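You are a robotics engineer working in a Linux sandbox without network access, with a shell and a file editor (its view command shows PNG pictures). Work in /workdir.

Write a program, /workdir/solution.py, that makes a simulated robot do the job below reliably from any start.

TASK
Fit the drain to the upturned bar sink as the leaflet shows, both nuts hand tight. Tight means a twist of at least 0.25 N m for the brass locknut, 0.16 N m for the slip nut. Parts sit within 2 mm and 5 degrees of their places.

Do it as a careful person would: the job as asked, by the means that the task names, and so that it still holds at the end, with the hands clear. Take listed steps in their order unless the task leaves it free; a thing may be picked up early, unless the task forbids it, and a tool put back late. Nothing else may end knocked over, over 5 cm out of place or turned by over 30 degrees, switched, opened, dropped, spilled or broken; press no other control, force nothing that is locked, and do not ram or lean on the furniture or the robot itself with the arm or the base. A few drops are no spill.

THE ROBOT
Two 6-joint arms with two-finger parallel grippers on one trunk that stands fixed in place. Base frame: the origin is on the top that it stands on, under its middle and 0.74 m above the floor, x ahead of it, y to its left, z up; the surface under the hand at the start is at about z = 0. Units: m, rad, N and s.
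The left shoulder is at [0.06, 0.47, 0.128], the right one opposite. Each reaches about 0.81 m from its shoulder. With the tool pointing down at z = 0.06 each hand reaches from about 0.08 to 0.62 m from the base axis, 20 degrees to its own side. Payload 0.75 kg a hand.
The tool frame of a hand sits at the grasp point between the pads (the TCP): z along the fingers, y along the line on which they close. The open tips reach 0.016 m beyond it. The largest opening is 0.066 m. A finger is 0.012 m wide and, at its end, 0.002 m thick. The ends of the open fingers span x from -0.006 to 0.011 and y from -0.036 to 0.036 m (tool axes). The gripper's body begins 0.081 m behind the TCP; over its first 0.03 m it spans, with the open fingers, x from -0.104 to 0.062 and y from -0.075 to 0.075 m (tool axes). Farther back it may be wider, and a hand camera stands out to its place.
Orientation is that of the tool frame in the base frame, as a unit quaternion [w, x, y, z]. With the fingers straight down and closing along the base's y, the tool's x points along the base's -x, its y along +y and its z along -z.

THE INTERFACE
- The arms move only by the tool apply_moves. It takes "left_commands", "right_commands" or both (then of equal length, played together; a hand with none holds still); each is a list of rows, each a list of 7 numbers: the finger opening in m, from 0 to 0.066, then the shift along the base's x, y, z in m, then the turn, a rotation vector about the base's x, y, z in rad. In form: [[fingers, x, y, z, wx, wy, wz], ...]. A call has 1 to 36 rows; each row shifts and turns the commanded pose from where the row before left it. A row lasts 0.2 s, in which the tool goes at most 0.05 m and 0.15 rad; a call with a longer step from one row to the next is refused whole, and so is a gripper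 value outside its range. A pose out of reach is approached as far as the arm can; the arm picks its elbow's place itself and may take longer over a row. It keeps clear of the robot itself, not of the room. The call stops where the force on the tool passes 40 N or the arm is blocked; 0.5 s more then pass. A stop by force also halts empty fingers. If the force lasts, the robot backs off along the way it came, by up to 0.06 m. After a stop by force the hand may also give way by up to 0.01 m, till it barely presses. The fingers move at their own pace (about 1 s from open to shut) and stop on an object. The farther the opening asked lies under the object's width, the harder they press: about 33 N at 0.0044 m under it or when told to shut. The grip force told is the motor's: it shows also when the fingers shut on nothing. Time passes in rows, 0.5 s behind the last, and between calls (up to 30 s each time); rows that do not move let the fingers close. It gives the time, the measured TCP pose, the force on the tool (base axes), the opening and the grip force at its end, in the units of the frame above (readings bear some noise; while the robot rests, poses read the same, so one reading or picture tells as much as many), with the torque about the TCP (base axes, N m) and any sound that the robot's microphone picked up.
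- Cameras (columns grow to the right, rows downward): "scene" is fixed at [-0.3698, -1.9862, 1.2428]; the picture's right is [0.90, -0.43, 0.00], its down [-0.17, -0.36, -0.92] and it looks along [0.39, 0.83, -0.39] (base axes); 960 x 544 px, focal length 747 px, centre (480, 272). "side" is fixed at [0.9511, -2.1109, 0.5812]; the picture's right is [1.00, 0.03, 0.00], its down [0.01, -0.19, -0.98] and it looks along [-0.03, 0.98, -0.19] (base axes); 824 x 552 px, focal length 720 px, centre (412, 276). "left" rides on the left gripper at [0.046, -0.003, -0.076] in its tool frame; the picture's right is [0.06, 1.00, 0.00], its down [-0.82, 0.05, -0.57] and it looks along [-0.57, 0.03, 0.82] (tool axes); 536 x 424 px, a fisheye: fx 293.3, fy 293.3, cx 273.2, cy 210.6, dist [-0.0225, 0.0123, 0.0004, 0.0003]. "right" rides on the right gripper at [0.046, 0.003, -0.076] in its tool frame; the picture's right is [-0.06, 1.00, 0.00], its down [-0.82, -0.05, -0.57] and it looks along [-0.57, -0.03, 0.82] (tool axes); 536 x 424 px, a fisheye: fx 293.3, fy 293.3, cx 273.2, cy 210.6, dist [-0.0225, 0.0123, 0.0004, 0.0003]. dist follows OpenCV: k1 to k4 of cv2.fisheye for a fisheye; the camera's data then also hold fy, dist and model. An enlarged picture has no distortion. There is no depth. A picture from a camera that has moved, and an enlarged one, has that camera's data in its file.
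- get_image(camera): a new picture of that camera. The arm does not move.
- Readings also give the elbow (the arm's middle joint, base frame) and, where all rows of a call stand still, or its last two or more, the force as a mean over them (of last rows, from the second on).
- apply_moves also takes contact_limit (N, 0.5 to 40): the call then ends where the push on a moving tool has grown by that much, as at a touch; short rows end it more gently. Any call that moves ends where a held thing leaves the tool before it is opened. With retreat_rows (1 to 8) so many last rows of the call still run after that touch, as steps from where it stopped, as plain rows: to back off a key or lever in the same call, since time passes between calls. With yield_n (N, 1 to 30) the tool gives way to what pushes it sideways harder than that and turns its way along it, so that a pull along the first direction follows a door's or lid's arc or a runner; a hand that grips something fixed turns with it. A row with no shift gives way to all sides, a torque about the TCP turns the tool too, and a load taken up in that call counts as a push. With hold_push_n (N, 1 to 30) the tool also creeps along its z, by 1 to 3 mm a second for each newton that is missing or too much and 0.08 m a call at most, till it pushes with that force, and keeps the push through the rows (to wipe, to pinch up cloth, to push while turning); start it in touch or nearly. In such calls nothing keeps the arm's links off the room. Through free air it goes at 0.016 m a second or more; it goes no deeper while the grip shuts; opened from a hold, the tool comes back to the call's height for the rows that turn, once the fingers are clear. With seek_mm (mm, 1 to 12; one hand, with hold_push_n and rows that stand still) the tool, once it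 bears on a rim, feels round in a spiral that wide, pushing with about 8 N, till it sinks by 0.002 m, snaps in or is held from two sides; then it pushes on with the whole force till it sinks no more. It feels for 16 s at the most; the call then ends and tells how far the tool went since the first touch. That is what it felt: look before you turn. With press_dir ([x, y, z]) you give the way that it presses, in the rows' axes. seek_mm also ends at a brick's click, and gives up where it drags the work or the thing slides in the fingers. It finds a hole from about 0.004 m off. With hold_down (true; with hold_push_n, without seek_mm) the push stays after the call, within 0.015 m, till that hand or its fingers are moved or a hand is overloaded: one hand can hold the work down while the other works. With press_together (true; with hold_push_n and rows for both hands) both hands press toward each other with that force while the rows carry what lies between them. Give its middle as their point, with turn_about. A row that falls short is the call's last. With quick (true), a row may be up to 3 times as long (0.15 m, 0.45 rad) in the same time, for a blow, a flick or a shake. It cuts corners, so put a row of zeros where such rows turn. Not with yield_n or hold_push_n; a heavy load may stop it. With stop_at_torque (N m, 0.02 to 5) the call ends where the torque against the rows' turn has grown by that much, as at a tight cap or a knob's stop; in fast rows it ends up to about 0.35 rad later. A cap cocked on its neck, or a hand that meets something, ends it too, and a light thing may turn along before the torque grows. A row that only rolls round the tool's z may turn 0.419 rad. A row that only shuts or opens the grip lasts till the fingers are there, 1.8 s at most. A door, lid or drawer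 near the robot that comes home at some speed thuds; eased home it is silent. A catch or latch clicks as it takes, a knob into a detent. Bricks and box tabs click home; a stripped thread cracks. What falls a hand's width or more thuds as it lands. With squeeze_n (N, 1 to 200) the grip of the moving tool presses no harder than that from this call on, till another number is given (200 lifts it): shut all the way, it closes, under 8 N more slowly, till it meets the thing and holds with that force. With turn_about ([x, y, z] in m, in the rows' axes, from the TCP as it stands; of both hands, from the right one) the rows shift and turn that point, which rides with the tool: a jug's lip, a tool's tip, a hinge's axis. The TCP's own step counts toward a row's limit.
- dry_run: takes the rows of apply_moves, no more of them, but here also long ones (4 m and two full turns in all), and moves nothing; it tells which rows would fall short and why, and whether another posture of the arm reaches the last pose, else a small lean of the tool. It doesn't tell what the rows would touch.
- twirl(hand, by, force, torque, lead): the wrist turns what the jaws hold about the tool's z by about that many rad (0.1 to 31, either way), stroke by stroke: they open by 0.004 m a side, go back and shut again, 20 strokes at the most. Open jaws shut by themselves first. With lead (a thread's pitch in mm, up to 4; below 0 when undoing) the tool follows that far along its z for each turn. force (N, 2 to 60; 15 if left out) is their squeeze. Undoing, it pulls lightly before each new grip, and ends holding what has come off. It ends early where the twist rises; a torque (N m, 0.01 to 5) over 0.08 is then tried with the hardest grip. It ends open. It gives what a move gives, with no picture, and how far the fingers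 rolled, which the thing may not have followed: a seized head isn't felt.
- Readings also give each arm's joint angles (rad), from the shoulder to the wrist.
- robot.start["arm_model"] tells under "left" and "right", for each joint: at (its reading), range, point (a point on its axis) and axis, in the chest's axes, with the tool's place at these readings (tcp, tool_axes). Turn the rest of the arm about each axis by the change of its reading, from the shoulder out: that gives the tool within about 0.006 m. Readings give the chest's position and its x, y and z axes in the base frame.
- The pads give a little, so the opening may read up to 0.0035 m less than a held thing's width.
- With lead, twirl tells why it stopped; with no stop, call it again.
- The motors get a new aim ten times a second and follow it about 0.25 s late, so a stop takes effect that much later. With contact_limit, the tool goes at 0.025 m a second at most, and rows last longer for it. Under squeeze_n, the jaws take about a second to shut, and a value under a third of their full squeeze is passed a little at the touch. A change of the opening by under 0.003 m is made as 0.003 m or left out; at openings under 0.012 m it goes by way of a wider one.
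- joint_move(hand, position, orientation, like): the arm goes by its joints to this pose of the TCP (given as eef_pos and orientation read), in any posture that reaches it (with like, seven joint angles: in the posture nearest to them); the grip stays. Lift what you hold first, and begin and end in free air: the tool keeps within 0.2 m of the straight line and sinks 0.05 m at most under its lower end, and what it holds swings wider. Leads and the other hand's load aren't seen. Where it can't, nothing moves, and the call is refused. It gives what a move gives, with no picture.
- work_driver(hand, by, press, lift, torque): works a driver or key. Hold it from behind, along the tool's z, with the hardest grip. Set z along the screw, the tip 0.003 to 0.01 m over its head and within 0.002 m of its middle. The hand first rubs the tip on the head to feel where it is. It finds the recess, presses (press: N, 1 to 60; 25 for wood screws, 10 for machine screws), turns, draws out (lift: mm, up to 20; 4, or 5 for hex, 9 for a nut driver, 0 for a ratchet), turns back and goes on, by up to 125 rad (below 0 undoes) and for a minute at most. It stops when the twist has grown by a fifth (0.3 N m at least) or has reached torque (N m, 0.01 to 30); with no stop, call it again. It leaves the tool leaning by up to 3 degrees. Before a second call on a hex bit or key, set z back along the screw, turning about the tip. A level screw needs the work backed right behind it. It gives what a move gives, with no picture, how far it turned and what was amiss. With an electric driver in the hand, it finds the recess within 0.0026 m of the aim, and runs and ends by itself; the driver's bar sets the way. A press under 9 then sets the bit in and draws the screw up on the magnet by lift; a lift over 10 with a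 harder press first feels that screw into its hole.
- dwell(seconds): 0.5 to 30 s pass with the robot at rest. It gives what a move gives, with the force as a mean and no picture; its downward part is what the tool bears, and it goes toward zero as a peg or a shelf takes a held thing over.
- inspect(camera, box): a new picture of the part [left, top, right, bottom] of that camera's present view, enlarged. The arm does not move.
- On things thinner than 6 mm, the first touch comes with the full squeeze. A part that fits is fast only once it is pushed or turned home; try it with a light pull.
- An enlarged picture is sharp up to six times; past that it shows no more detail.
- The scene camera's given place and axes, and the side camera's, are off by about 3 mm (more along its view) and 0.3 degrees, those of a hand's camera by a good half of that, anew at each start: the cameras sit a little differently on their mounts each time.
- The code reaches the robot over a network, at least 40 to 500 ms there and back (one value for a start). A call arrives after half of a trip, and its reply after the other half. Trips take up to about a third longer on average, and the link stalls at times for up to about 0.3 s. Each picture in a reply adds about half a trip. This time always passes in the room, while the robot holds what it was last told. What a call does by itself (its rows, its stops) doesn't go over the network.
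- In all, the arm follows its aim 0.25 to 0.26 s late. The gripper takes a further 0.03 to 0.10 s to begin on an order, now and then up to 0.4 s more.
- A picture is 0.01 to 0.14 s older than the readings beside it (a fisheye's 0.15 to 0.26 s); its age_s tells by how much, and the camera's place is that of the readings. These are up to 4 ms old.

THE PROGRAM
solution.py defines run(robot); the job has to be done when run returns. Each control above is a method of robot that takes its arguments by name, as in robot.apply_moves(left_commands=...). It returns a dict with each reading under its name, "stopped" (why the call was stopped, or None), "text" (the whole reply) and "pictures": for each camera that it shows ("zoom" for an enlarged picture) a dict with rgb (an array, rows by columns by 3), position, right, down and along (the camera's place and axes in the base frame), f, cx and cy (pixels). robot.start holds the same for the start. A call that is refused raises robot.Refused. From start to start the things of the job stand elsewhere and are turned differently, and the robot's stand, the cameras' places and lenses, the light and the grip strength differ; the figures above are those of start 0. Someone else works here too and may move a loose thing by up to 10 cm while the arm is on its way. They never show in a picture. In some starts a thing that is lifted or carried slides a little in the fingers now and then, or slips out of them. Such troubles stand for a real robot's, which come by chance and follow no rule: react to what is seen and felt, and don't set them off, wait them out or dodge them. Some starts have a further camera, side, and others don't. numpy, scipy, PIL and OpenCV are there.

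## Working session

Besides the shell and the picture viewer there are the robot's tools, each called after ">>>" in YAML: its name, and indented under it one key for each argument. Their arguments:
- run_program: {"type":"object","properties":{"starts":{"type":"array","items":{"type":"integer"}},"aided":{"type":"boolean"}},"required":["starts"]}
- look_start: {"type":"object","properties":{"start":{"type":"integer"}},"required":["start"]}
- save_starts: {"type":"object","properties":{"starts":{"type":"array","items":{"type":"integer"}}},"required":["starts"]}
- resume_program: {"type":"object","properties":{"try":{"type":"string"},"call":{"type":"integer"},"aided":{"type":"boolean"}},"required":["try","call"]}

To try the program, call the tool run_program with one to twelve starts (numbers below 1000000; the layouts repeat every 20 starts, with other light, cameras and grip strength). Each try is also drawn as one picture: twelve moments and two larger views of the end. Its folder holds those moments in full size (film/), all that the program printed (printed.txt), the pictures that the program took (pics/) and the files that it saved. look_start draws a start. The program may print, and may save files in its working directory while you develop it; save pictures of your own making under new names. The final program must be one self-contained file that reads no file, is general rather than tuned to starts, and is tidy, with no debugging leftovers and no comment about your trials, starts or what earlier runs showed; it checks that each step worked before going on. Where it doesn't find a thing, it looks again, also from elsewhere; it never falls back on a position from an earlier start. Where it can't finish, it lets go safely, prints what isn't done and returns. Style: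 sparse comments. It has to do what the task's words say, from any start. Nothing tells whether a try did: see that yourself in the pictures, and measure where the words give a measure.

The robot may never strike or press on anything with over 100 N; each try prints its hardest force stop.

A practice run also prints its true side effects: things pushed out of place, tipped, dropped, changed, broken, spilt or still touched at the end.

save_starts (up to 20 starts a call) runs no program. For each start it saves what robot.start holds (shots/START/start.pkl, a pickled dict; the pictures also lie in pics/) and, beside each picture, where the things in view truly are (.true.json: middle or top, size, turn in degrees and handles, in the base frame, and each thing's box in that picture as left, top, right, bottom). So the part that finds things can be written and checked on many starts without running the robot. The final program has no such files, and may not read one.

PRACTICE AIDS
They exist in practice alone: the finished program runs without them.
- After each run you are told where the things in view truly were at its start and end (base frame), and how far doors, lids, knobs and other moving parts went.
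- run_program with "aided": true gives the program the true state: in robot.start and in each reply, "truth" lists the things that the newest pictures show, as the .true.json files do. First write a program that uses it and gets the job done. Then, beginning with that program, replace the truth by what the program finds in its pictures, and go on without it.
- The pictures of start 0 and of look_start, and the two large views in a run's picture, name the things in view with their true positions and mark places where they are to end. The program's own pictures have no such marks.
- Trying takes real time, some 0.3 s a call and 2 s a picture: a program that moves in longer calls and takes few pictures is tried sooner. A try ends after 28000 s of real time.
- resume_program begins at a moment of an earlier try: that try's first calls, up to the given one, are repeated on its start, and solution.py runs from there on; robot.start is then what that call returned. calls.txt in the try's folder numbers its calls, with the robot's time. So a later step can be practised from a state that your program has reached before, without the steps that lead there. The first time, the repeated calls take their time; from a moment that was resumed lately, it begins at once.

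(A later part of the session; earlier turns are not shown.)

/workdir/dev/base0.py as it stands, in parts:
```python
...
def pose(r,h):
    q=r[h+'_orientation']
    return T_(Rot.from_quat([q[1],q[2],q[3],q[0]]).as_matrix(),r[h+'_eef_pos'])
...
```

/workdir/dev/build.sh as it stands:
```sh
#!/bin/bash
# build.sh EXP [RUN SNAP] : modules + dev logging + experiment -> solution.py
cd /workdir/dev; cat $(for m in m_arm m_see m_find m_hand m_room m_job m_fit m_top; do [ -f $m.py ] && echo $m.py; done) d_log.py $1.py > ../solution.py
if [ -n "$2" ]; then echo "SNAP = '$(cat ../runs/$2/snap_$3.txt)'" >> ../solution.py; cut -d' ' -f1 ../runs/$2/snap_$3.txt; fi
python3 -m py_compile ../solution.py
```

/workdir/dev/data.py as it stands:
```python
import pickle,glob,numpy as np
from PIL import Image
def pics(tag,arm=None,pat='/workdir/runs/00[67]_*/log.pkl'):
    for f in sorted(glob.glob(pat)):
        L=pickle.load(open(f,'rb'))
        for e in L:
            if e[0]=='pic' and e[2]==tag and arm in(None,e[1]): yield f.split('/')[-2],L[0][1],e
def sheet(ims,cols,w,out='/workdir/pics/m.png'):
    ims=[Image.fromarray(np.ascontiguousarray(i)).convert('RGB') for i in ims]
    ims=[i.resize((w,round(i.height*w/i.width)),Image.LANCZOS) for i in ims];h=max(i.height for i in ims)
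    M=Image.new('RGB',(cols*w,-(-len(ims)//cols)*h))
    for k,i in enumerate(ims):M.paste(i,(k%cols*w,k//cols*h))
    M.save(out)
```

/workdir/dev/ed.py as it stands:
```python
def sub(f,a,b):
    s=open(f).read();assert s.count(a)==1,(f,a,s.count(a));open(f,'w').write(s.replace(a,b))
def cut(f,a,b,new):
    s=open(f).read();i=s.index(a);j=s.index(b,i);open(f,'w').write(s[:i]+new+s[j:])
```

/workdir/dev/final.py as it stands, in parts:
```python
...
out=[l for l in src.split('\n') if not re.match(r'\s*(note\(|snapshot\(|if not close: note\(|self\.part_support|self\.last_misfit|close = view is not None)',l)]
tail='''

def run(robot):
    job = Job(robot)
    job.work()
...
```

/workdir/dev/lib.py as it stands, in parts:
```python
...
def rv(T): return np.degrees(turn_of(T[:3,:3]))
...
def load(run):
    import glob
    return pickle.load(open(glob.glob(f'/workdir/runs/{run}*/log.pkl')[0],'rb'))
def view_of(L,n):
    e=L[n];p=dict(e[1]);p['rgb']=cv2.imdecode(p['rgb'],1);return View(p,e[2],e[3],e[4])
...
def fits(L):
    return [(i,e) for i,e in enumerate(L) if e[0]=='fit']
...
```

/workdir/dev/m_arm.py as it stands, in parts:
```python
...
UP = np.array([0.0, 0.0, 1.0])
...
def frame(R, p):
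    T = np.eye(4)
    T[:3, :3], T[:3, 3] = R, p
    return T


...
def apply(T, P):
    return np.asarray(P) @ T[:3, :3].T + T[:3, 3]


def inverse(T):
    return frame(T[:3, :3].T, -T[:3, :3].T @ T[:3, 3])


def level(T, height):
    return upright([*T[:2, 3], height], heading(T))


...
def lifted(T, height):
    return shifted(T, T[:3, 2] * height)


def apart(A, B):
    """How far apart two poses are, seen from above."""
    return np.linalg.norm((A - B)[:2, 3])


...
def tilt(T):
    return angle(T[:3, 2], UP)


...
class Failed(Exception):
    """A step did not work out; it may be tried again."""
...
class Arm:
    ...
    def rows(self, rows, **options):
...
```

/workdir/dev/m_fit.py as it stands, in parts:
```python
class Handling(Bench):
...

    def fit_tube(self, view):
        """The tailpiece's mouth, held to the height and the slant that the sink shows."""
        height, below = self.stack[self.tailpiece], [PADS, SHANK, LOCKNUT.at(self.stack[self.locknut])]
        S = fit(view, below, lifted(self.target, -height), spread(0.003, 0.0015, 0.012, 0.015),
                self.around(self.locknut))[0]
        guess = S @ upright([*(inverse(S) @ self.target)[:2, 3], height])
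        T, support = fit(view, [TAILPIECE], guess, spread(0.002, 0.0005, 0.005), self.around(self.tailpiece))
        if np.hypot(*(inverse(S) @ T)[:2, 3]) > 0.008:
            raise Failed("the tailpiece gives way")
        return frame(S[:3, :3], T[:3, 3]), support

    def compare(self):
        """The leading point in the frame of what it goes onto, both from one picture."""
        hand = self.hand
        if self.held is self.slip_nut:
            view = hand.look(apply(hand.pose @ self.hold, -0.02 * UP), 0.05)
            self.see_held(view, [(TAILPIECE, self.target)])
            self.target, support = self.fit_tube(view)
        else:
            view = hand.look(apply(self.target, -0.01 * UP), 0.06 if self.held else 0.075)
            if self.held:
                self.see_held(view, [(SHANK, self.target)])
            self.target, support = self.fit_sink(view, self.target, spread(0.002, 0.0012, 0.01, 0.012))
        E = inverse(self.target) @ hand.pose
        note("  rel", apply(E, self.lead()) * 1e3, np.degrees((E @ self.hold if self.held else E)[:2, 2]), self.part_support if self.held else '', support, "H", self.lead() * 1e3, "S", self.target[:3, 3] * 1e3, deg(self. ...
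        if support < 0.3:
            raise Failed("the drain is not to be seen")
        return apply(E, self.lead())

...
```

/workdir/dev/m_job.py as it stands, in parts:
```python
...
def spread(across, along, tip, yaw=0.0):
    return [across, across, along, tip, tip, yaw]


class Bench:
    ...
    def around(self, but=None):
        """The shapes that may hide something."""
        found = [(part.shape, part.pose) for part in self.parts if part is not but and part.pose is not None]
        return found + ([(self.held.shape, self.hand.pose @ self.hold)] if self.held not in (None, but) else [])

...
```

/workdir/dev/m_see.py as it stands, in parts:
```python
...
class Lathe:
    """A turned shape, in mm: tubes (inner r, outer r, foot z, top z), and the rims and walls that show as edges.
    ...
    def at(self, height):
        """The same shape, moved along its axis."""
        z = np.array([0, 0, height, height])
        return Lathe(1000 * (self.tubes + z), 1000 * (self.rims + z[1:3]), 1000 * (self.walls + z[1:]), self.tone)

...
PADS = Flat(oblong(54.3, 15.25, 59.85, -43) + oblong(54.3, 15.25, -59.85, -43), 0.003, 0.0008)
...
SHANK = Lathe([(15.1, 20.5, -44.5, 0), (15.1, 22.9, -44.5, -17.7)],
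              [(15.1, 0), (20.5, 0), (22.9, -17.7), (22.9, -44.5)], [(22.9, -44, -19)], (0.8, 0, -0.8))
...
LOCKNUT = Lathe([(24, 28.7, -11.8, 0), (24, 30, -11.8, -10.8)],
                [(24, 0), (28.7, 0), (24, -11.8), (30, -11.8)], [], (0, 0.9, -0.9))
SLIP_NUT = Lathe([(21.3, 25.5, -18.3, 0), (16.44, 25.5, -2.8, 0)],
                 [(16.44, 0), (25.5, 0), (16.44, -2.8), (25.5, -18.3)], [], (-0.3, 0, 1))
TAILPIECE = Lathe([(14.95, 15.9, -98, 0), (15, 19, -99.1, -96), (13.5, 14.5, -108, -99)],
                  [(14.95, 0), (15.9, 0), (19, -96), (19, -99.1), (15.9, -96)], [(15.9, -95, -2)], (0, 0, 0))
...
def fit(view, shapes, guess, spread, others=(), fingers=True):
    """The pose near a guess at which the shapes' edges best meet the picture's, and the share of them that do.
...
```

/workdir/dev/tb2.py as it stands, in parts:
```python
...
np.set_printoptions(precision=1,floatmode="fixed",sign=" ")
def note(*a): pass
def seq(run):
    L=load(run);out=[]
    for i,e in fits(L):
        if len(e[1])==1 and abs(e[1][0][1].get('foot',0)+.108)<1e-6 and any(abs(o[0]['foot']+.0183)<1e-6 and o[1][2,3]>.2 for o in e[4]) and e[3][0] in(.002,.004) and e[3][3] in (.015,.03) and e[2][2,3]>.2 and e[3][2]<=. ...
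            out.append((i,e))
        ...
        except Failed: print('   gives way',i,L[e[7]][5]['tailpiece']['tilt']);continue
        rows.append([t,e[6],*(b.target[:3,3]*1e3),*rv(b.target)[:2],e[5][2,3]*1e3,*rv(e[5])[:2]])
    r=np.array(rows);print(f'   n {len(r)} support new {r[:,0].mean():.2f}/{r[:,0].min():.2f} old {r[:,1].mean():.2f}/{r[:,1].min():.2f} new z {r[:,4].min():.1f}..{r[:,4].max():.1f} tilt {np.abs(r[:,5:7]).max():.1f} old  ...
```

```bash
cd /workdir/dev; python3 - <<'E'
from ed import *
sub('tb2.py',"        rows.append(","        if os.environ.get('V'): print('     ',i,f'{FS[-2][1]:.2f}',FS[-2][0][:3,3]*1e3,rv(FS[-2][0])[:2],f'new {t:.2f}',b.target[:3,3]*1e3,apply(inverse(b.target)@H,-.0028*UP)*1e3,f'old {e[6]:.2f}',e[5][:3,3]*1e3,rv(e[5])[:2],apply(inverse(e[5])@H,-.0028*UP)*1e3,L[e[7]][5]['tailpiece']['tilt'])\n        rows.append(")
sub('tb2.py',"def note(*a): pass\n","def note(*a): pass\nFS=[];_f=fit\ndef fit(*a,**k):\n    FS.append(_f(*a,**k));return FS[-1]\n")
E
V=1 python3 tb2.py 068_start30 068_start34 068_start39 068_start28 2>&1 | cut -c1-200
```

```text
068_start30 813 wide 0.63 [ 0.5 -0.2]
Traceback (most recent call last):
  File "/workdir/dev/tb2.py", line 30, in <module>
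    if os.environ.get('V'): print('     ',i,f'{FS[-2][1]:.2f}',FS[-2][0][:3,3]*1e3,rv(FS[-2][0])[:2],f'new {t:.2f}',b.target[:3,3]*1e3,apply(inverse(b.target)@H,-.0028*UP)*1e3,f'old {e[6]:.2f}',e[5][:
                                               ~~^^^^
IndexError: list index out of range
```

```bash
cd /workdir/dev; sed -i 's/^    FS.append(_f(\*a,\*\*k));return FS\[-1\]$/&\nimport lib;lib.fit=fit/' tb2.py; V=1 python3 tb2.py 068_start30 068_start34 068_start39 068_start28 2>&1 | cut -c1-200
```

```text
068_start30 813 wide 0.63 [ 0.5 -0.2]
      817 0.61 [ 353.3   91.0  145.8] [ 0.5 -0.1] new 0.57 [ 352.5   90.9  246.4] [  3.1   6.8  48.1] old 0.77 [ 351.1   93.2  250.1] [-0.2 -0.4] [  4.7   3.9  44.4] 0
      822 0.79 [ 351.6   95.5  149.2] [-0.6  0.5] new 0.69 [ 351.0   94.3  249.2] [-1.4 -0.5 28.0] old 0.75 [ 351.0   94.0  249.8] [ 0.2  0.1] [-1.2  0.1 27.4] 0
      827 0.81 [ 351.0   95.8  149.8] [-0.6  0.4] new 0.72 [ 350.7   94.4  249.7] [  0.6   1.3  27.3] old 0.74 [ 351.0   93.7  249.8] [ 0.3  0.2] [  0.3   2.4  27.1] 0
      832 0.80 [ 351.0   95.6  150.1] [-0.5  0.4] new 0.75 [ 350.8   94.2  249.9] [  2.0   0.2  23.5] old 0.77 [ 351.0   93.6  249.8] [ 0.3  0.2] [  1.8   1.2  23.7] 0
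      837 0.78 [ 351.3   95.8  149.9] [-0.5  0.4] new 0.79 [ 351.1   94.4  249.7] [  2.0   0.3  17.7] old 0.77 [ 351.4   93.7  249.7] [ 0.4  0.2] [  1.7   1.2  17.7] 0
      842 0.73 [ 351.2   95.7  150.0] [-0.6  0.5] new 0.78 [ 350.9   94.4  250.5] [  1.2   0.4  12.8] old 0.76 [ 351.4   93.4  250.7] [ 0.7  0.4] [  0.7   1.6  12.6] 0
      847 0.73 [ 351.3   95.1  150.5] [ 0.0  0.4] new 0.73 [ 351.2   93.9  250.7] [ 1.5  0.7  6.2] old 0.75 [ 351.5   93.3  250.5] [ 0.7  0.5] [ 1.2  1.4  6.3] 0
      852 0.76 [ 351.8   95.0  149.8] [-0.0  0.9] new 0.80 [ 351.4   93.9  250.4] [ 2.4  1.4  4.0] old 0.77 [ 351.5   93.4  250.4] [ 0.8  0.5] [ 2.3  2.0  4.0] 0
      857 0.74 [ 351.3   95.1  150.6] [ 0.1  0.5] new 0.76 [ 351.2   93.8  250.7] [ 1.1  0.1  3.6] old 0.76 [ 351.6   93.2  250.5] [ 0.8  0.6] [ 0.7  0.8  3.8] 0
      862 0.77 [ 350.7   95.6  151.3] [ 0.4 -0.1] new 0.77 [ 351.0   94.3  250.7] [ 2.2  0.3  2.7] old 0.78 [ 351.9   93.3  250.3] [ 0.8  0.5] [ 1.3  1.2  3.1] 0
      867 0.76 [ 350.2   95.4  151.7] [ 0.4 -0.4] new 0.77 [ 350.8   93.6  251.0] [ 0.2 -0.2 -1.8] old 0.82 [ 351.2   93.2  250.8] [ 0.8  0.4] [-0.2  0.1 -1.7] 0
      873 0.71 [ 351.1   95.6  151.3] [ 0.3  0.3] new 0.73 [ 351.1   93.8  250.9] [-0.0  0.1 -4.3] old 0.75 [ 351.2   93.7  250.8] [ 0.6  0.3] [-0.1  0.1 -4.2] 0
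      878 0.71 [ 351.1   95.8  151.0] [ 0.2  0.3] new 0.78 [ 351.2   94.2  250.8] [-0.2  0.4 -9.6] old 0.78 [ 351.2   94.1  250.8] [ 0.5  0.3] [-0.3  0.4 -9.6] 0
      883 0.69 [ 351.0   95.8  150.7] [ 0.1  0.1] new 0.82 [ 351.3   94.1  250.8] [ -0.0   0.3 -15.8] old 0.77 [ 351.4   94.0  250.8] [ 0.5  0.3] [ -0.0   0.3 -15.8] 0
   n 14 support new 0.75/0.57 old 0.77/0.74 new z 246.4..251.0 tilt 0.9 old z 249.7..250.8 tilt 0.8
068_start34 940 wide 0.69 [ 0.2  0.2]
      945 0.64 [ 358.0  137.8  151.2] [ 0.4  0.2] new 0.68 [ 358.4  137.8  251.0] [-0.9  0.7 42.6] old 0.67 [ 358.3  137.8  251.0] [ 0.3 -0.1] [-0.6  0.6 42.6] 0
      950 0.67 [ 358.2  136.8  151.8] [ 1.2  0.9] new 0.55 [ 359.3  136.3  252.0] [-2.6  2.1 26.9] old 0.64 [ 357.9  137.6  250.4] [ 0.1 -0.3] [-0.6  0.3 28.6] 0
      955 0.65 [ 358.3  136.9  151.9] [ 1.5  0.9] new 0.54 [ 359.7  136.1  251.9] [-0.7  4.5 26.2] old 0.66 [ 357.9  137.8  250.1] [-0.0 -0.4] [  1.6   2.1  28.1] 0
      960 0.67 [ 358.3  136.9  152.0] [ 1.5  1.0] new 0.53 [ 359.6  136.1  251.9] [-0.1  4.3 22.8] old 0.65 [ 357.9  137.8  250.6] [ 0.1 -0.3] [  2.1   2.0  24.2] 0
      965 0.66 [ 358.2  136.8  151.7] [ 1.6  1.1] new 0.55 [ 358.8  136.3  250.2] [  0.8   3.7  16.2] old 0.64 [ 357.9  137.7  250.6] [ 0.2 -0.2] [  2.0   1.9  15.9] 0
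      970 0.66 [ 358.6  136.7  151.8] [ 1.6  1.4] new 0.57 [ 359.7  135.9  251.1] [-1.1  3.2 10.5] old 0.63 [ 358.3  137.4  250.7] [ 0.2  0.0] [  0.6   1.5  11.1] 0
      975 0.65 [ 358.5  136.8  151.8] [ 1.6  1.5] new 0.54 [ 359.8  135.7  251.0] [ 0.3  3.8  3.9] old 0.62 [ 358.0  137.4  250.8] [ 0.3 -0.1] [ 2.2  2.1  4.2] 0
      980 0.64 [ 358.8  136.7  151.6] [ 1.5  1.5] new 0.56 [ 360.1  135.7  250.6] [-0.3  2.6  1.6] old 0.63 [ 358.4  137.2  250.5] [ 0.4 -0.0] [ 1.5  1.1  1.8] 0
      985 0.66 [ 358.7  136.5  151.9] [ 1.5  1.6] new 0.46 [ 360.1  135.3  251.7] [-2.9  1.4 -0.9] old 0.68 [ 358.3  136.4  250.5] [ 0.7  0.0] [-1.1  0.3  0.5] 0
      991 0.67 [ 358.6  136.7  151.5] [ 1.5  1.5] new 0.50 [ 357.6  137.4  251.0] [-0.0 -1.1 -5.4] old 0.68 [ 358.2  136.4  250.3] [ 0.8 -0.1] [-0.8 -0.0 -4.8] 0
      997 0.65 [ 358.5  136.8  151.6] [ 1.5  1.5] new 0.50 [ 357.7  137.9  251.1] [  0.2  -1.2 -10.6] old 0.65 [ 358.3  137.0  250.5] [ 0.5  0.2] [ -0.8  -0.1 -10.0] 0
      1003 0.66 [ 358.7  136.5  151.8] [ 1.4  1.5] new 0.52 [ 358.2  137.1  250.9] [  0.3  -0.2 -13.3] old 0.64 [ 358.5  136.7  250.7] [ 0.5  0.2] [ -0.2   0.4 -13.1] 0
   n 12 support new 0.54/0.46 old 0.65/0.62 new z 250.2..252.0 tilt 1.6 old z 250.1..251.0 tilt 0.8
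068_start39 1044 wide 0.73 [ 0.3  0.1]
      1048 0.70 [ 303.2  141.2  151.4] [ 0.3 -0.2] new 0.73 [ 303.6  140.9  251.1] [-2.0  9.9 28.2] old 0.74 [ 303.6  141.0  249.3] [-0.1 -0.4] [-2.0  9.6 30.0] 0
      1053 0.84 [ 303.1  141.0  152.0] [ 0.3 -0.4] new 0.76 [ 303.5  140.9  251.8] [-1.6  0.5 28.8] old 0.75 [ 303.4  141.0  250.1] [-0.1 -0.3] [-1.6  0.2 30.4] 0
      1058 0.85 [ 303.1  140.9  152.4] [ 0.5 -0.5] new 0.79 [ 303.3  140.9  251.8] [  2.5   0.5  29.5] old 0.79 [ 303.7  140.5  251.0] [ 0.3 -0.0] [  1.8   0.8  30.3] 0
      1063 0.85 [ 303.0  141.3  151.6] [ 0.4 -0.3] new 0.76 [ 303.4  141.1  251.4] [  3.2   2.2  23.5] old 0.77 [ 303.6  140.9  250.5] [ 0.3 -0.1] [  2.9   2.3  24.4] 0
      1068 0.82 [ 302.9  141.3  151.6] [ 0.4 -0.4] new 0.73 [ 303.2  141.1  251.2] [  1.9   1.5  17.1] old 0.76 [ 303.3  141.0  250.4] [ 0.2 -0.2] [  1.7   1.6  17.9] 0
      1073 0.82 [ 303.2  141.2  151.5] [ 0.3 -0.3] new 0.77 [ 303.5  141.1  251.2] [  2.2   1.2  11.5] old 0.78 [ 303.7  140.9  251.0] [ 0.3 -0.0] [  1.9   1.4  11.7] 0
      1078 0.74 [ 303.2  141.1  151.5] [ 0.2 -0.3] new 0.77 [ 303.6  141.1  251.3] [ 1.4  1.4  2.9] old 0.76 [ 303.9  140.8  251.1] [ 0.3 -0.0] [ 1.1  1.6  3.0] 0
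      1083 0.71 [ 302.9  141.4  151.2] [ 0.3 -0.4] new 0.79 [ 302.8  140.4  250.9] [-0.4 -0.0 -1.7] old 0.79 [ 303.1  140.1  250.8] [ 0.8 -0.3] [-0.6  0.2 -1.6] 1
      1088 0.68 [ 303.3  141.3  151.4] [ 0.2 -0.3] new 0.74 [ 303.7  140.0  251.2] [-0.6  0.3 -4.0] old 0.76 [ 303.7  139.9  251.1] [ 0.9 -0.1] [-0.7  0.4 -3.9] 1
      1093 0.70 [ 303.2  141.3  151.3] [ 0.2 -0.3] new 0.72 [ 303.5  139.9  251.2] [-0.2 -0.1 -6.8] old 0.73 [ 303.6  139.8  251.1] [ 0.9 -0.1] [-0.2  0.0 -6.7] 1
      1098 0.63 [ 303.5  140.7  153.2] [ 1.7  0.3] new 0.49 [ 302.4  142.7  252.0] [  2.1  -2.4 -14.7] old 0.67 [ 304.5  140.7  250.9] [ 0.5  0.5] [  0.1  -0.1 -13.7] 0
   n 11 support new 0.73/0.49 old 0.75/0.67 new z 250.9..252.0 tilt 1.7 old z 249.3..251.1 tilt 0.9
068_start28 708 wide 0.62 [-0.4  0.4]
      712 0.78 [ 255.5   84.6  149.7] [ 0.1  0.1] new 0.72 [ 255.9   84.9  250.1] [-2.8 -0.4 50.3] old 0.73 [ 255.9   84.8  250.1] [-0.6  0.3] [-3.0 -0.9 50.2] 0
      717 0.82 [ 255.2   82.8  149.3] [-0.8 -0.1] new 0.78 [ 255.5   84.5  249.2] [  2.2   2.9  16.5] old 0.78 [ 255.6   84.5  249.0] [-0.6  0.3] [  2.1   3.0  16.7] 0
      722 0.83 [ 255.5   85.2  150.9] [-0.7 -0.0] new 0.71 [ 255.3   85.0  250.9] [-1.3  1.2 17.7] old 0.75 [ 255.2   84.5  250.4] [-0.1  0.1] [-1.3  1.9 18.2] 0
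      727 0.69 [ 255.5   84.2  151.7] [-0.7  0.1] new 0.67 [ 255.4   84.9  250.7] [-2.4 -0.9  5.8] old 0.70 [ 255.2   84.7  250.2] [-0.3  0.1] [-2.2 -0.7  6.2] 0
      732 0.68 [ 255.6   84.3  151.8] [-0.8  0.2] new 0.67 [ 255.5   84.9  250.6] [-2.4  1.3  4.5] old 0.66 [ 255.5   84.7  250.2] [-0.2  0.2] [-2.3  1.5  4.8] 0
      737 0.70 [ 256.1   84.6  151.6] [-1.3  0.5] new 0.68 [ 255.7   85.4  250.8] [-2.3 -0.1  0.1] old 0.72 [ 255.6   84.7  249.8] [-0.4  0.3] [-2.2  0.6  1.1] 0
      742 0.71 [ 256.2   85.1  151.9] [-1.3  0.5] new 0.66 [ 256.0   85.8  251.4] [-0.1 -1.8 -1.3] old 0.76 [ 256.1   84.9  250.1] [-0.2  0.6] [-0.3 -0.9  0.0] 0
      747 0.68 [ 255.8   84.6  152.5] [-1.4  0.4] new 0.45 [ 256.0   85.4  252.1] [ 0.5 -1.0 -5.5] old 0.68 [ 256.4   85.1  250.3] [-0.6  0.9] [ 0.1 -0.8 -3.6] 0
      752 0.69 [ 255.7   84.8  152.6] [-1.5  0.5] new 0.51 [ 255.9   85.3  251.4] [ 0.9 -0.3 -7.4] old 0.63 [ 256.8   85.5  250.5] [-0.7  1.1] [ 0.1 -0.7 -6.5] 1
      757 0.68 [ 255.9   84.9  152.4] [-1.6  0.8] new 0.59 [ 257.1   86.4  250.7] [  0.0  -0.4 -13.3] old 0.58 [ 257.2   86.4  250.6] [-1.3  1.4] [  0.1  -0.6 -13.2] 1
   n 10 support new 0.64/0.45 old 0.70/0.58 new z 249.2..252.1 tilt 1.6 old z 249.0..250.6 tilt 1.4
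```

```bash
cd /workdir/dev; cat > tb3.py <<'E'
from lib import *
np.set_printoptions(precision=1,floatmode="fixed",sign=" ")
def seq(run):
    L=load(run);out=[]
    for i,e in fits(L):
        if len(e[1])==1 and abs(e[1][0][1].get('foot',0)+.108)<1e-6 and any(abs(o[0]['foot']+.0183)<1e-6 and o[1][2,3]>.2 for o in e[4]) and e[3][0] in(.002,.004) and e[3][3] in (.015,.03) and e[2][2,3]>.2 and e[3][2]<=.003 and (e[3][0]==.004 or e[3][3]==.015):
            out.append((i,e))
    return L,out
RIG=[TAILPIECE,SHANK.at(-.1),LOCKNUT.at(-.1255)]
def anch(T,R=None): return frame(T[:3,:3] if R is None else R,[*T[:2,3],.251])
V={'B':lambda v,T,o,A:fit(v,RIG,T,spread(.002,.002,.015),o),
   'C':lambda v,T,o,A:fit(v,RIG,anch(T),spread(.002,.001,.015),o),
   'D':lambda v,T,o,A:fit(v,[TAILPIECE],anch(T,A[:3,:3]),spread(.002,.001,.012),o),
   'E':lambda v,T,o,A:fit(v,RIG,anch(T,A[:3,:3]),spread(.002,.001,.012),o)}
for run in sys.argv[1:]:
    L,F=seq(run);rows={k:[] for k in 'ABCDE'};sink=None;print(run)
    for i,e in F:
        v=view_of(L,e[7]);wide=v.dist is not None
        H=[o[1] for o in e[4] if abs(o[0]['foot']+.0183)<1e-6][0];o=[(SLIP_NUT,H)]
        if wide:
            sink=lifted(e[2],-.1) if sink is None else sink
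            S,s=fit(v,[PADS,SHANK,LOCKNUT.at(-.0255),TAILPIECE.at(.1)],sink,spread(.007,.006,.04,.05),o);sink=level(S,.151)
            A=lifted(S,.1);cur={k:A for k in V};continue
        if sink is None: continue
        res={'A':e[5]}
        for k in V: res[k]=cur[k]=V[k](v,cur[k],o,A)[0]
        for k,T in res.items():
            s=fit(v,[Lathe([(14.95,15.9,-98,0)],[(14.95,0),(15.9,0)],[],(0,0,0))],T,[0]*6,o)[1]
            rows[k].append([s,T[2,3]*1e3,np.degrees(tilt(T)),*apply(inverse(T)@H,-.0028*UP)*1e3,L[e[7]][5]['tailpiece']['tilt']])
    for k,r in rows.items():
        r=np.array(r);ok=r[:,6]<1;ins=r[:,5]<-4.5
        print(f'   {k} mouth {r[:,0].mean():.2f}/{r[:,0].min():.2f} z {r[ok,1].min():.1f}..{r[ok,1].max():.1f} tilt {r[ok,2].max():.1f} inserted off {np.hypot(r[ins,3],r[ins,4])}')
E
python3 tb3.py 070_start106 070_start107 070_start108 068_start14 068_start23 068_start24 068_start28 > /tmp/o1 2>&1 & python3 tb3.py 070_start104 070_start111 068_start21 068_start22 068_start29 068_start30 068_start34 068_start38 068_start39 068_start43 > /tmp/o2 2>&1; wait; cat /tmp/o1 /tmp/o2
```

```text
070_start106
   A mouth 0.66/0.41 z 249.5..254.0 tilt 4.0 inserted off [ 3.1  3.2  3.4]
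   B mouth 0.76/0.36 z 250.4..250.8 tilt 0.3 inserted off [ 0.3  0.3]
   C mouth 0.76/0.36 z 250.4..250.9 tilt 0.4 inserted off [ 0.3  0.3]
   D mouth 0.76/0.41 z 250.2..250.5 tilt 0.5 inserted off [ 0.3  0.3]
   E mouth 0.76/0.36 z 250.4..250.9 tilt 0.4 inserted off [ 0.3  0.3]
070_start107
   A mouth 0.62/0.17 z 246.1..257.6 tilt 6.0 inserted off [ 1.2  1.7  2.4]
   B mouth 0.67/0.07 z 247.3..250.5 tilt 2.2 inserted off [ 0.7  0.7  0.6]
   C mouth 0.68/0.17 z 247.7..250.5 tilt 0.4 inserted off [ 0.7  0.7  0.6]
   D mouth 0.68/0.20 z 247.7..252.1 tilt 2.5 inserted off [ 0.6  0.7  0.6]
   E mouth 0.68/0.08 z 247.7..250.8 tilt 2.2 inserted off [ 0.7  0.7  0.6]
070_start108
   A mouth 0.42/0.00 z 249.2..251.0 tilt 0.9 inserted off [ 1.0  1.2  0.9  0.8]
   B mouth 0.43/0.00 z 249.2..251.6 tilt 0.7 inserted off [ 0.9  0.4  0.3  0.4]
   C mouth 0.44/0.00 z 249.5..251.4 tilt 0.7 inserted off [ 0.9  1.1  0.9  0.8]
   D mouth 0.43/0.00 z 249.5..251.0 tilt 0.7 inserted off [ 0.9  1.2  0.9  0.8]
   E mouth 0.43/0.00 z 249.5..251.5 tilt 0.7 inserted off [ 0.9  0.6  0.3  0.9]
068_start14
   A mouth 0.60/0.00 z 249.8..250.5 tilt 0.4 inserted off [ 0.9  0.4]
   B mouth 0.58/0.00 z 249.1..250.9 tilt 0.4 inserted off [ 0.9  0.4]
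   C mouth 0.58/0.00 z 249.8..250.9 tilt 0.3 inserted off [ 0.9  0.4]
   D mouth 0.61/0.00 z 250.0..250.8 tilt 0.4 inserted off [ 0.9  0.4]
   E mouth 0.52/0.00 z 249.8..251.0 tilt 0.4 inserted off [ 0.9  0.4]
068_start23
   A mouth 0.52/0.23 z 249.4..257.2 tilt 4.5 inserted off [ 0.8  0.9]
   B mouth 0.57/0.21 z 248.9..251.1 tilt 0.9 inserted off [ 1.1  0.8]
   C mouth 0.56/0.23 z 249.5..251.6 tilt 1.1 inserted off [ 1.1  0.8]
   D mouth 0.57/0.23 z 249.5..252.2 tilt 1.2 inserted off [ 1.0  0.9]
   E mouth 0.58/0.23 z 249.5..251.2 tilt 1.1 inserted off [ 1.1  0.8]
068_start24
   A mouth 0.31/0.00 z 249.6..250.9 tilt 0.6 inserted off [ 0.9  0.5  0.5]
   B mouth 0.31/0.00 z 249.9..252.0 tilt 0.6 inserted off [ 0.9  0.4  0.5]
   C mouth 0.31/0.00 z 249.9..251.3 tilt 0.5 inserted off [ 0.9  0.4  0.5]
   D mouth 0.31/0.00 z 250.0..251.3 tilt 0.5 inserted off [ 0.8  0.5  0.5]
   E mouth 0.31/0.00 z 250.0..251.3 tilt 0.5 inserted off [ 0.9  0.3  0.4]
068_start28
   A mouth 0.42/0.00 z 249.0..250.4 tilt 1.0 inserted off [ 0.7  0.6]
   B mouth 0.43/0.00 z 248.0..251.5 tilt 1.0 inserted off [ 0.7  0.6]
   C mouth 0.43/0.00 z 249.9..251.4 tilt 1.2 inserted off [ 0.7  0.6]
   D mouth 0.43/0.00 z 249.8..251.0 tilt 1.0 inserted off [ 0.7  0.6]
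   E mouth 0.41/0.00 z 249.7..250.8 tilt 1.0 inserted off [ 0.7  1.2]
070_start104
   A mouth 0.43/0.00 z 250.1..250.9 tilt 0.7 inserted off [ 0.7  0.5  0.5  0.6]
   B mouth 0.39/0.00 z 248.4..251.1 tilt 0.4 inserted off [ 2.9  2.4  1.0  0.5]
   C mouth 0.38/0.00 z 250.4..251.1 tilt 0.8 inserted off [ 1.9  0.9  1.0  1.0]
   D mouth 0.43/0.00 z 250.2..250.9 tilt 0.7 inserted off [ 0.6  0.5  0.5  0.5]
   E mouth 0.41/0.00 z 250.4..251.0 tilt 0.9 inserted off [ 0.6  0.4  1.0  1.0]
070_start111
   A mouth 0.53/0.00 z 249.5..251.0 tilt 1.6 inserted off [ 0.6  0.7  0.6]
   B mouth 0.53/0.00 z 250.6..251.3 tilt 0.4 inserted off [ 0.6  0.7  0.6]
   C mouth 0.53/0.00 z 250.6..251.6 tilt 0.7 inserted off [ 0.6  0.7  0.6]
   D mouth 0.54/0.00 z 250.3..251.4 tilt 0.8 inserted off [ 0.6  0.7  0.6]
   E mouth 0.53/0.00 z 250.6..251.6 tilt 0.7 inserted off [ 0.6  0.7  0.6]
068_start21
   A mouth 0.40/0.00 z 249.9..250.5 tilt 1.0 inserted off [ 2.4  2.1  1.7  0.9]
   B mouth 0.40/0.00 z 250.2..251.3 tilt 1.0 inserted off [ 2.4  2.0  1.5  0.8]
   C mouth 0.38/0.00 z 250.2..251.1 tilt 0.9 inserted off [ 2.3  2.0  1.5  0.9]
   D mouth 0.39/0.00 z 250.2..251.1 tilt 1.0 inserted off [ 2.4  2.1  1.7  0.8]
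   E mouth 0.39/0.00 z 250.2..251.3 tilt 0.9 inserted off [ 2.4  2.0  1.4  0.8]
068_start22
   A mouth 0.67/0.00 z 250.2..251.3 tilt 0.4 inserted off [ 0.4  0.2]
   B mouth 0.67/0.00 z 250.3..251.2 tilt 0.4 inserted off [ 0.4  0.2]
   C mouth 0.67/0.00 z 250.3..251.1 tilt 0.4 inserted off [ 0.4  0.2]
   D mouth 0.67/0.00 z 250.2..251.2 tilt 0.4 inserted off [ 0.4  0.2]
   E mouth 0.67/0.00 z 250.3..251.2 tilt 0.4 inserted off [ 0.4  0.3]
068_start29
   A mouth 0.67/0.28 z 250.7..251.2 tilt 0.3 inserted off [ 0.7  1.0  0.7]
   B mouth 0.66/0.28 z 250.7..251.0 tilt 0.3 inserted off [ 0.7  1.0  0.7]
   C mouth 0.66/0.28 z 250.7..251.1 tilt 0.3 inserted off [ 0.7  0.9  0.7]
   D mouth 0.67/0.28 z 250.8..251.2 tilt 0.2 inserted off [ 0.7  1.0  0.7]
   E mouth 0.66/0.28 z 250.8..251.1 tilt 0.3 inserted off [ 0.7  0.9  0.7]
068_start30
   A mouth 0.48/0.00 z 249.7..250.8 tilt 1.0 inserted off [ 0.5  0.3]
   B mouth 0.48/0.00 z 249.9..250.9 tilt 1.2 inserted off [ 0.5  0.2]
   C mouth 0.50/0.00 z 250.2..251.3 tilt 1.9 inserted off [ 0.5  0.2]
   D mouth 0.47/0.00 z 250.2..250.9 tilt 0.8 inserted off [ 0.5  0.2]
   E mouth 0.48/0.00 z 250.2..250.9 tilt 0.9 inserted off [ 0.5  0.2]
068_start34
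   A mouth 0.39/0.00 z 250.1..251.0 tilt 0.8 inserted off [ 0.8  0.8  0.5]
   B mouth 0.40/0.00 z 250.2..251.1 tilt 0.3 inserted off [ 0.9  0.7  0.0]
   C mouth 0.40/0.00 z 250.7..251.1 tilt 0.3 inserted off [ 0.9  0.7  0.0]
   D mouth 0.39/0.00 z 250.3..250.9 tilt 0.8 inserted off [ 0.8  0.8  0.5]
   E mouth 0.40/0.00 z 250.6..251.1 tilt 0.3 inserted off [ 0.9  0.7  0.1]
068_start38
   A mouth 0.61/0.31 z 252.5..256.1 tilt 4.5 inserted off [ 1.9  1.9  1.4]
   B mouth 0.70/0.28 z 248.8..250.5 tilt 0.5 inserted off [ 0.6  0.6  0.5]
   C mouth 0.71/0.28 z 250.0..250.8 tilt 0.5 inserted off [ 0.6  0.6  0.5]
   D mouth 0.70/0.30 z 249.9..251.0 tilt 0.6 inserted off [ 0.6  0.3  0.4]
   E mouth 0.69/0.26 z 250.0..252.0 tilt 0.7 inserted off [ 0.6  0.6  0.5]
068_start39
   A mouth 0.43/0.00 z 249.3..251.1 tilt 0.8 inserted off [ 0.2  0.2]
   B mouth 0.43/0.00 z 250.4..251.5 tilt 0.8 inserted off [ 0.2  0.2]
   C mouth 0.40/0.00 z 250.6..251.4 tilt 0.7 inserted off [ 0.2  0.2]
   D mouth 0.43/0.00 z 250.4..251.1 tilt 0.7 inserted off [ 0.2  0.2]
   E mouth 0.40/0.00 z 250.5..251.3 tilt 0.7 inserted off [ 0.2  0.2]
068_start43
   A mouth 0.68/0.00 z 249.0..250.9 tilt 0.4 inserted off [ 0.1  0.3  0.1]
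   B mouth 0.68/0.23 z 250.2..250.9 tilt 0.2 inserted off [ 0.1  0.3  0.1]
   C mouth 0.68/0.23 z 250.3..250.9 tilt 0.2 inserted off [ 0.1  0.3  0.1]
   D mouth 0.69/0.23 z 250.2..250.9 tilt 0.3 inserted off [ 0.1  0.3  0.1]
   E mouth 0.68/0.23 z 250.3..250.9 tilt 0.2 inserted off [ 0.1  0.3  0.1]
```

```bash
cd /workdir/dev; python3 - <<'E'
from ed import *
cut('m_fit.py','    def fit_tube(self, view):','    def compare(self):','')
sub('m_fit.py','''            self.target, support = self.fit_tube(view)
''','''            guess = level(self.target, self.tailpiece.pose[2, 3])
            self.target, support = fit(view, [TAILPIECE], guess, spread(0.002, 0.001, 0.012), self.around(self.tailpiece))
            if apart(self.target, self.tailpiece.pose) > 0.009:
                raise Failed("the tailpiece gives way")
''')
sub('m_fit.py','''            guess = level(self.target, self.tailpiece.pose[2, 3])
            self.target, support = fit(view, [TAILPIECE], guess, spread(0.002, 0.001, 0.012), self.around(self.tailpiece))
''','''            guess, others = level(self.target, self.tailpiece.pose[2, 3]), self.around(self.tailpiece)
            self.target, support = fit(view, [TAILPIECE], guess, spread(0.002, 0.001, 0.012), others)
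''')
sub('tb3.py',"anch(T,A[:3,:3]),spread(.002,.001,.012),o),\n","level(T,.251),spread(.002,.001,.012),o),\n")
E
python3 tb3.py 070_start106 070_start107 068_start23 068_start38 | grep -v "^   [BCE]"; diff bak5/m_fit.py m_fit.py; ./build.sh full
```

```text
070_start106
   A mouth 0.66/0.41 z 249.5..254.0 tilt 4.0 inserted off [ 3.1  3.2  3.4]
   D mouth 0.77/0.39 z 250.1..250.5 tilt 0.5 inserted off [ 0.3  0.3]
070_start107
   A mouth 0.62/0.17 z 246.1..257.6 tilt 6.0 inserted off [ 1.2  1.7  2.4]
   D mouth 0.68/0.06 z 247.7..251.7 tilt 1.5 inserted off [ 0.8  0.4  0.6]
068_start23
   A mouth 0.52/0.23 z 249.4..257.2 tilt 4.5 inserted off [ 0.8  0.9]
   D mouth 0.57/0.23 z 249.5..252.2 tilt 2.0 inserted off [ 1.0  0.9]
068_start38
   A mouth 0.61/0.31 z 252.5..256.1 tilt 4.5 inserted off [ 1.9  1.9  1.4]
   D mouth 0.69/0.30 z 249.9..251.0 tilt 0.6 inserted off [ 0.6  0.2  0.4]
179,181d178
<     def fit_tube(self, view, T, loose):
<         return fit(view, [TAILPIECE], T, loose, self.around(self.tailpiece))
< 
188c185,186
<             self.target, support = self.fit_tube(view, self.target, spread(0.002, 0.002, 0.015))
---
>             guess, others = level(self.target, self.tailpiece.pose[2, 3]), self.around(self.tailpiece)
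>             self.target, support = fit(view, [TAILPIECE], guess, spread(0.002, 0.001, 0.012), others)
208c206
<         at, stuck = self.compare(), 0
---
>         at, stuck, dragged = self.compare(), 0, 0
216c214,216
<             if off[2] < 0.004:
---
>             if dragged >= 2:
>                 off[2] = 0.005
>             elif off[2] < 0.004:
218a219
>             dragged = dragged + 1 if at[2] < aim[2] - 0.001 and np.linalg.norm(at - last) < 0.0004 else 0
260,264c261
<         if part is self.slip_nut:
<             self.target = self.fit_tube(hand.look(), self.tailpiece.pose, spread(0.004, 0.003, 0.03))[0]
<             self.mark(self.tailpiece, self.target)
<         else:
<             self.target = self.find_sink()
---
>         self.target = lifted(self.find_sink(), self.stack.get(self.tailpiece, 0))
```

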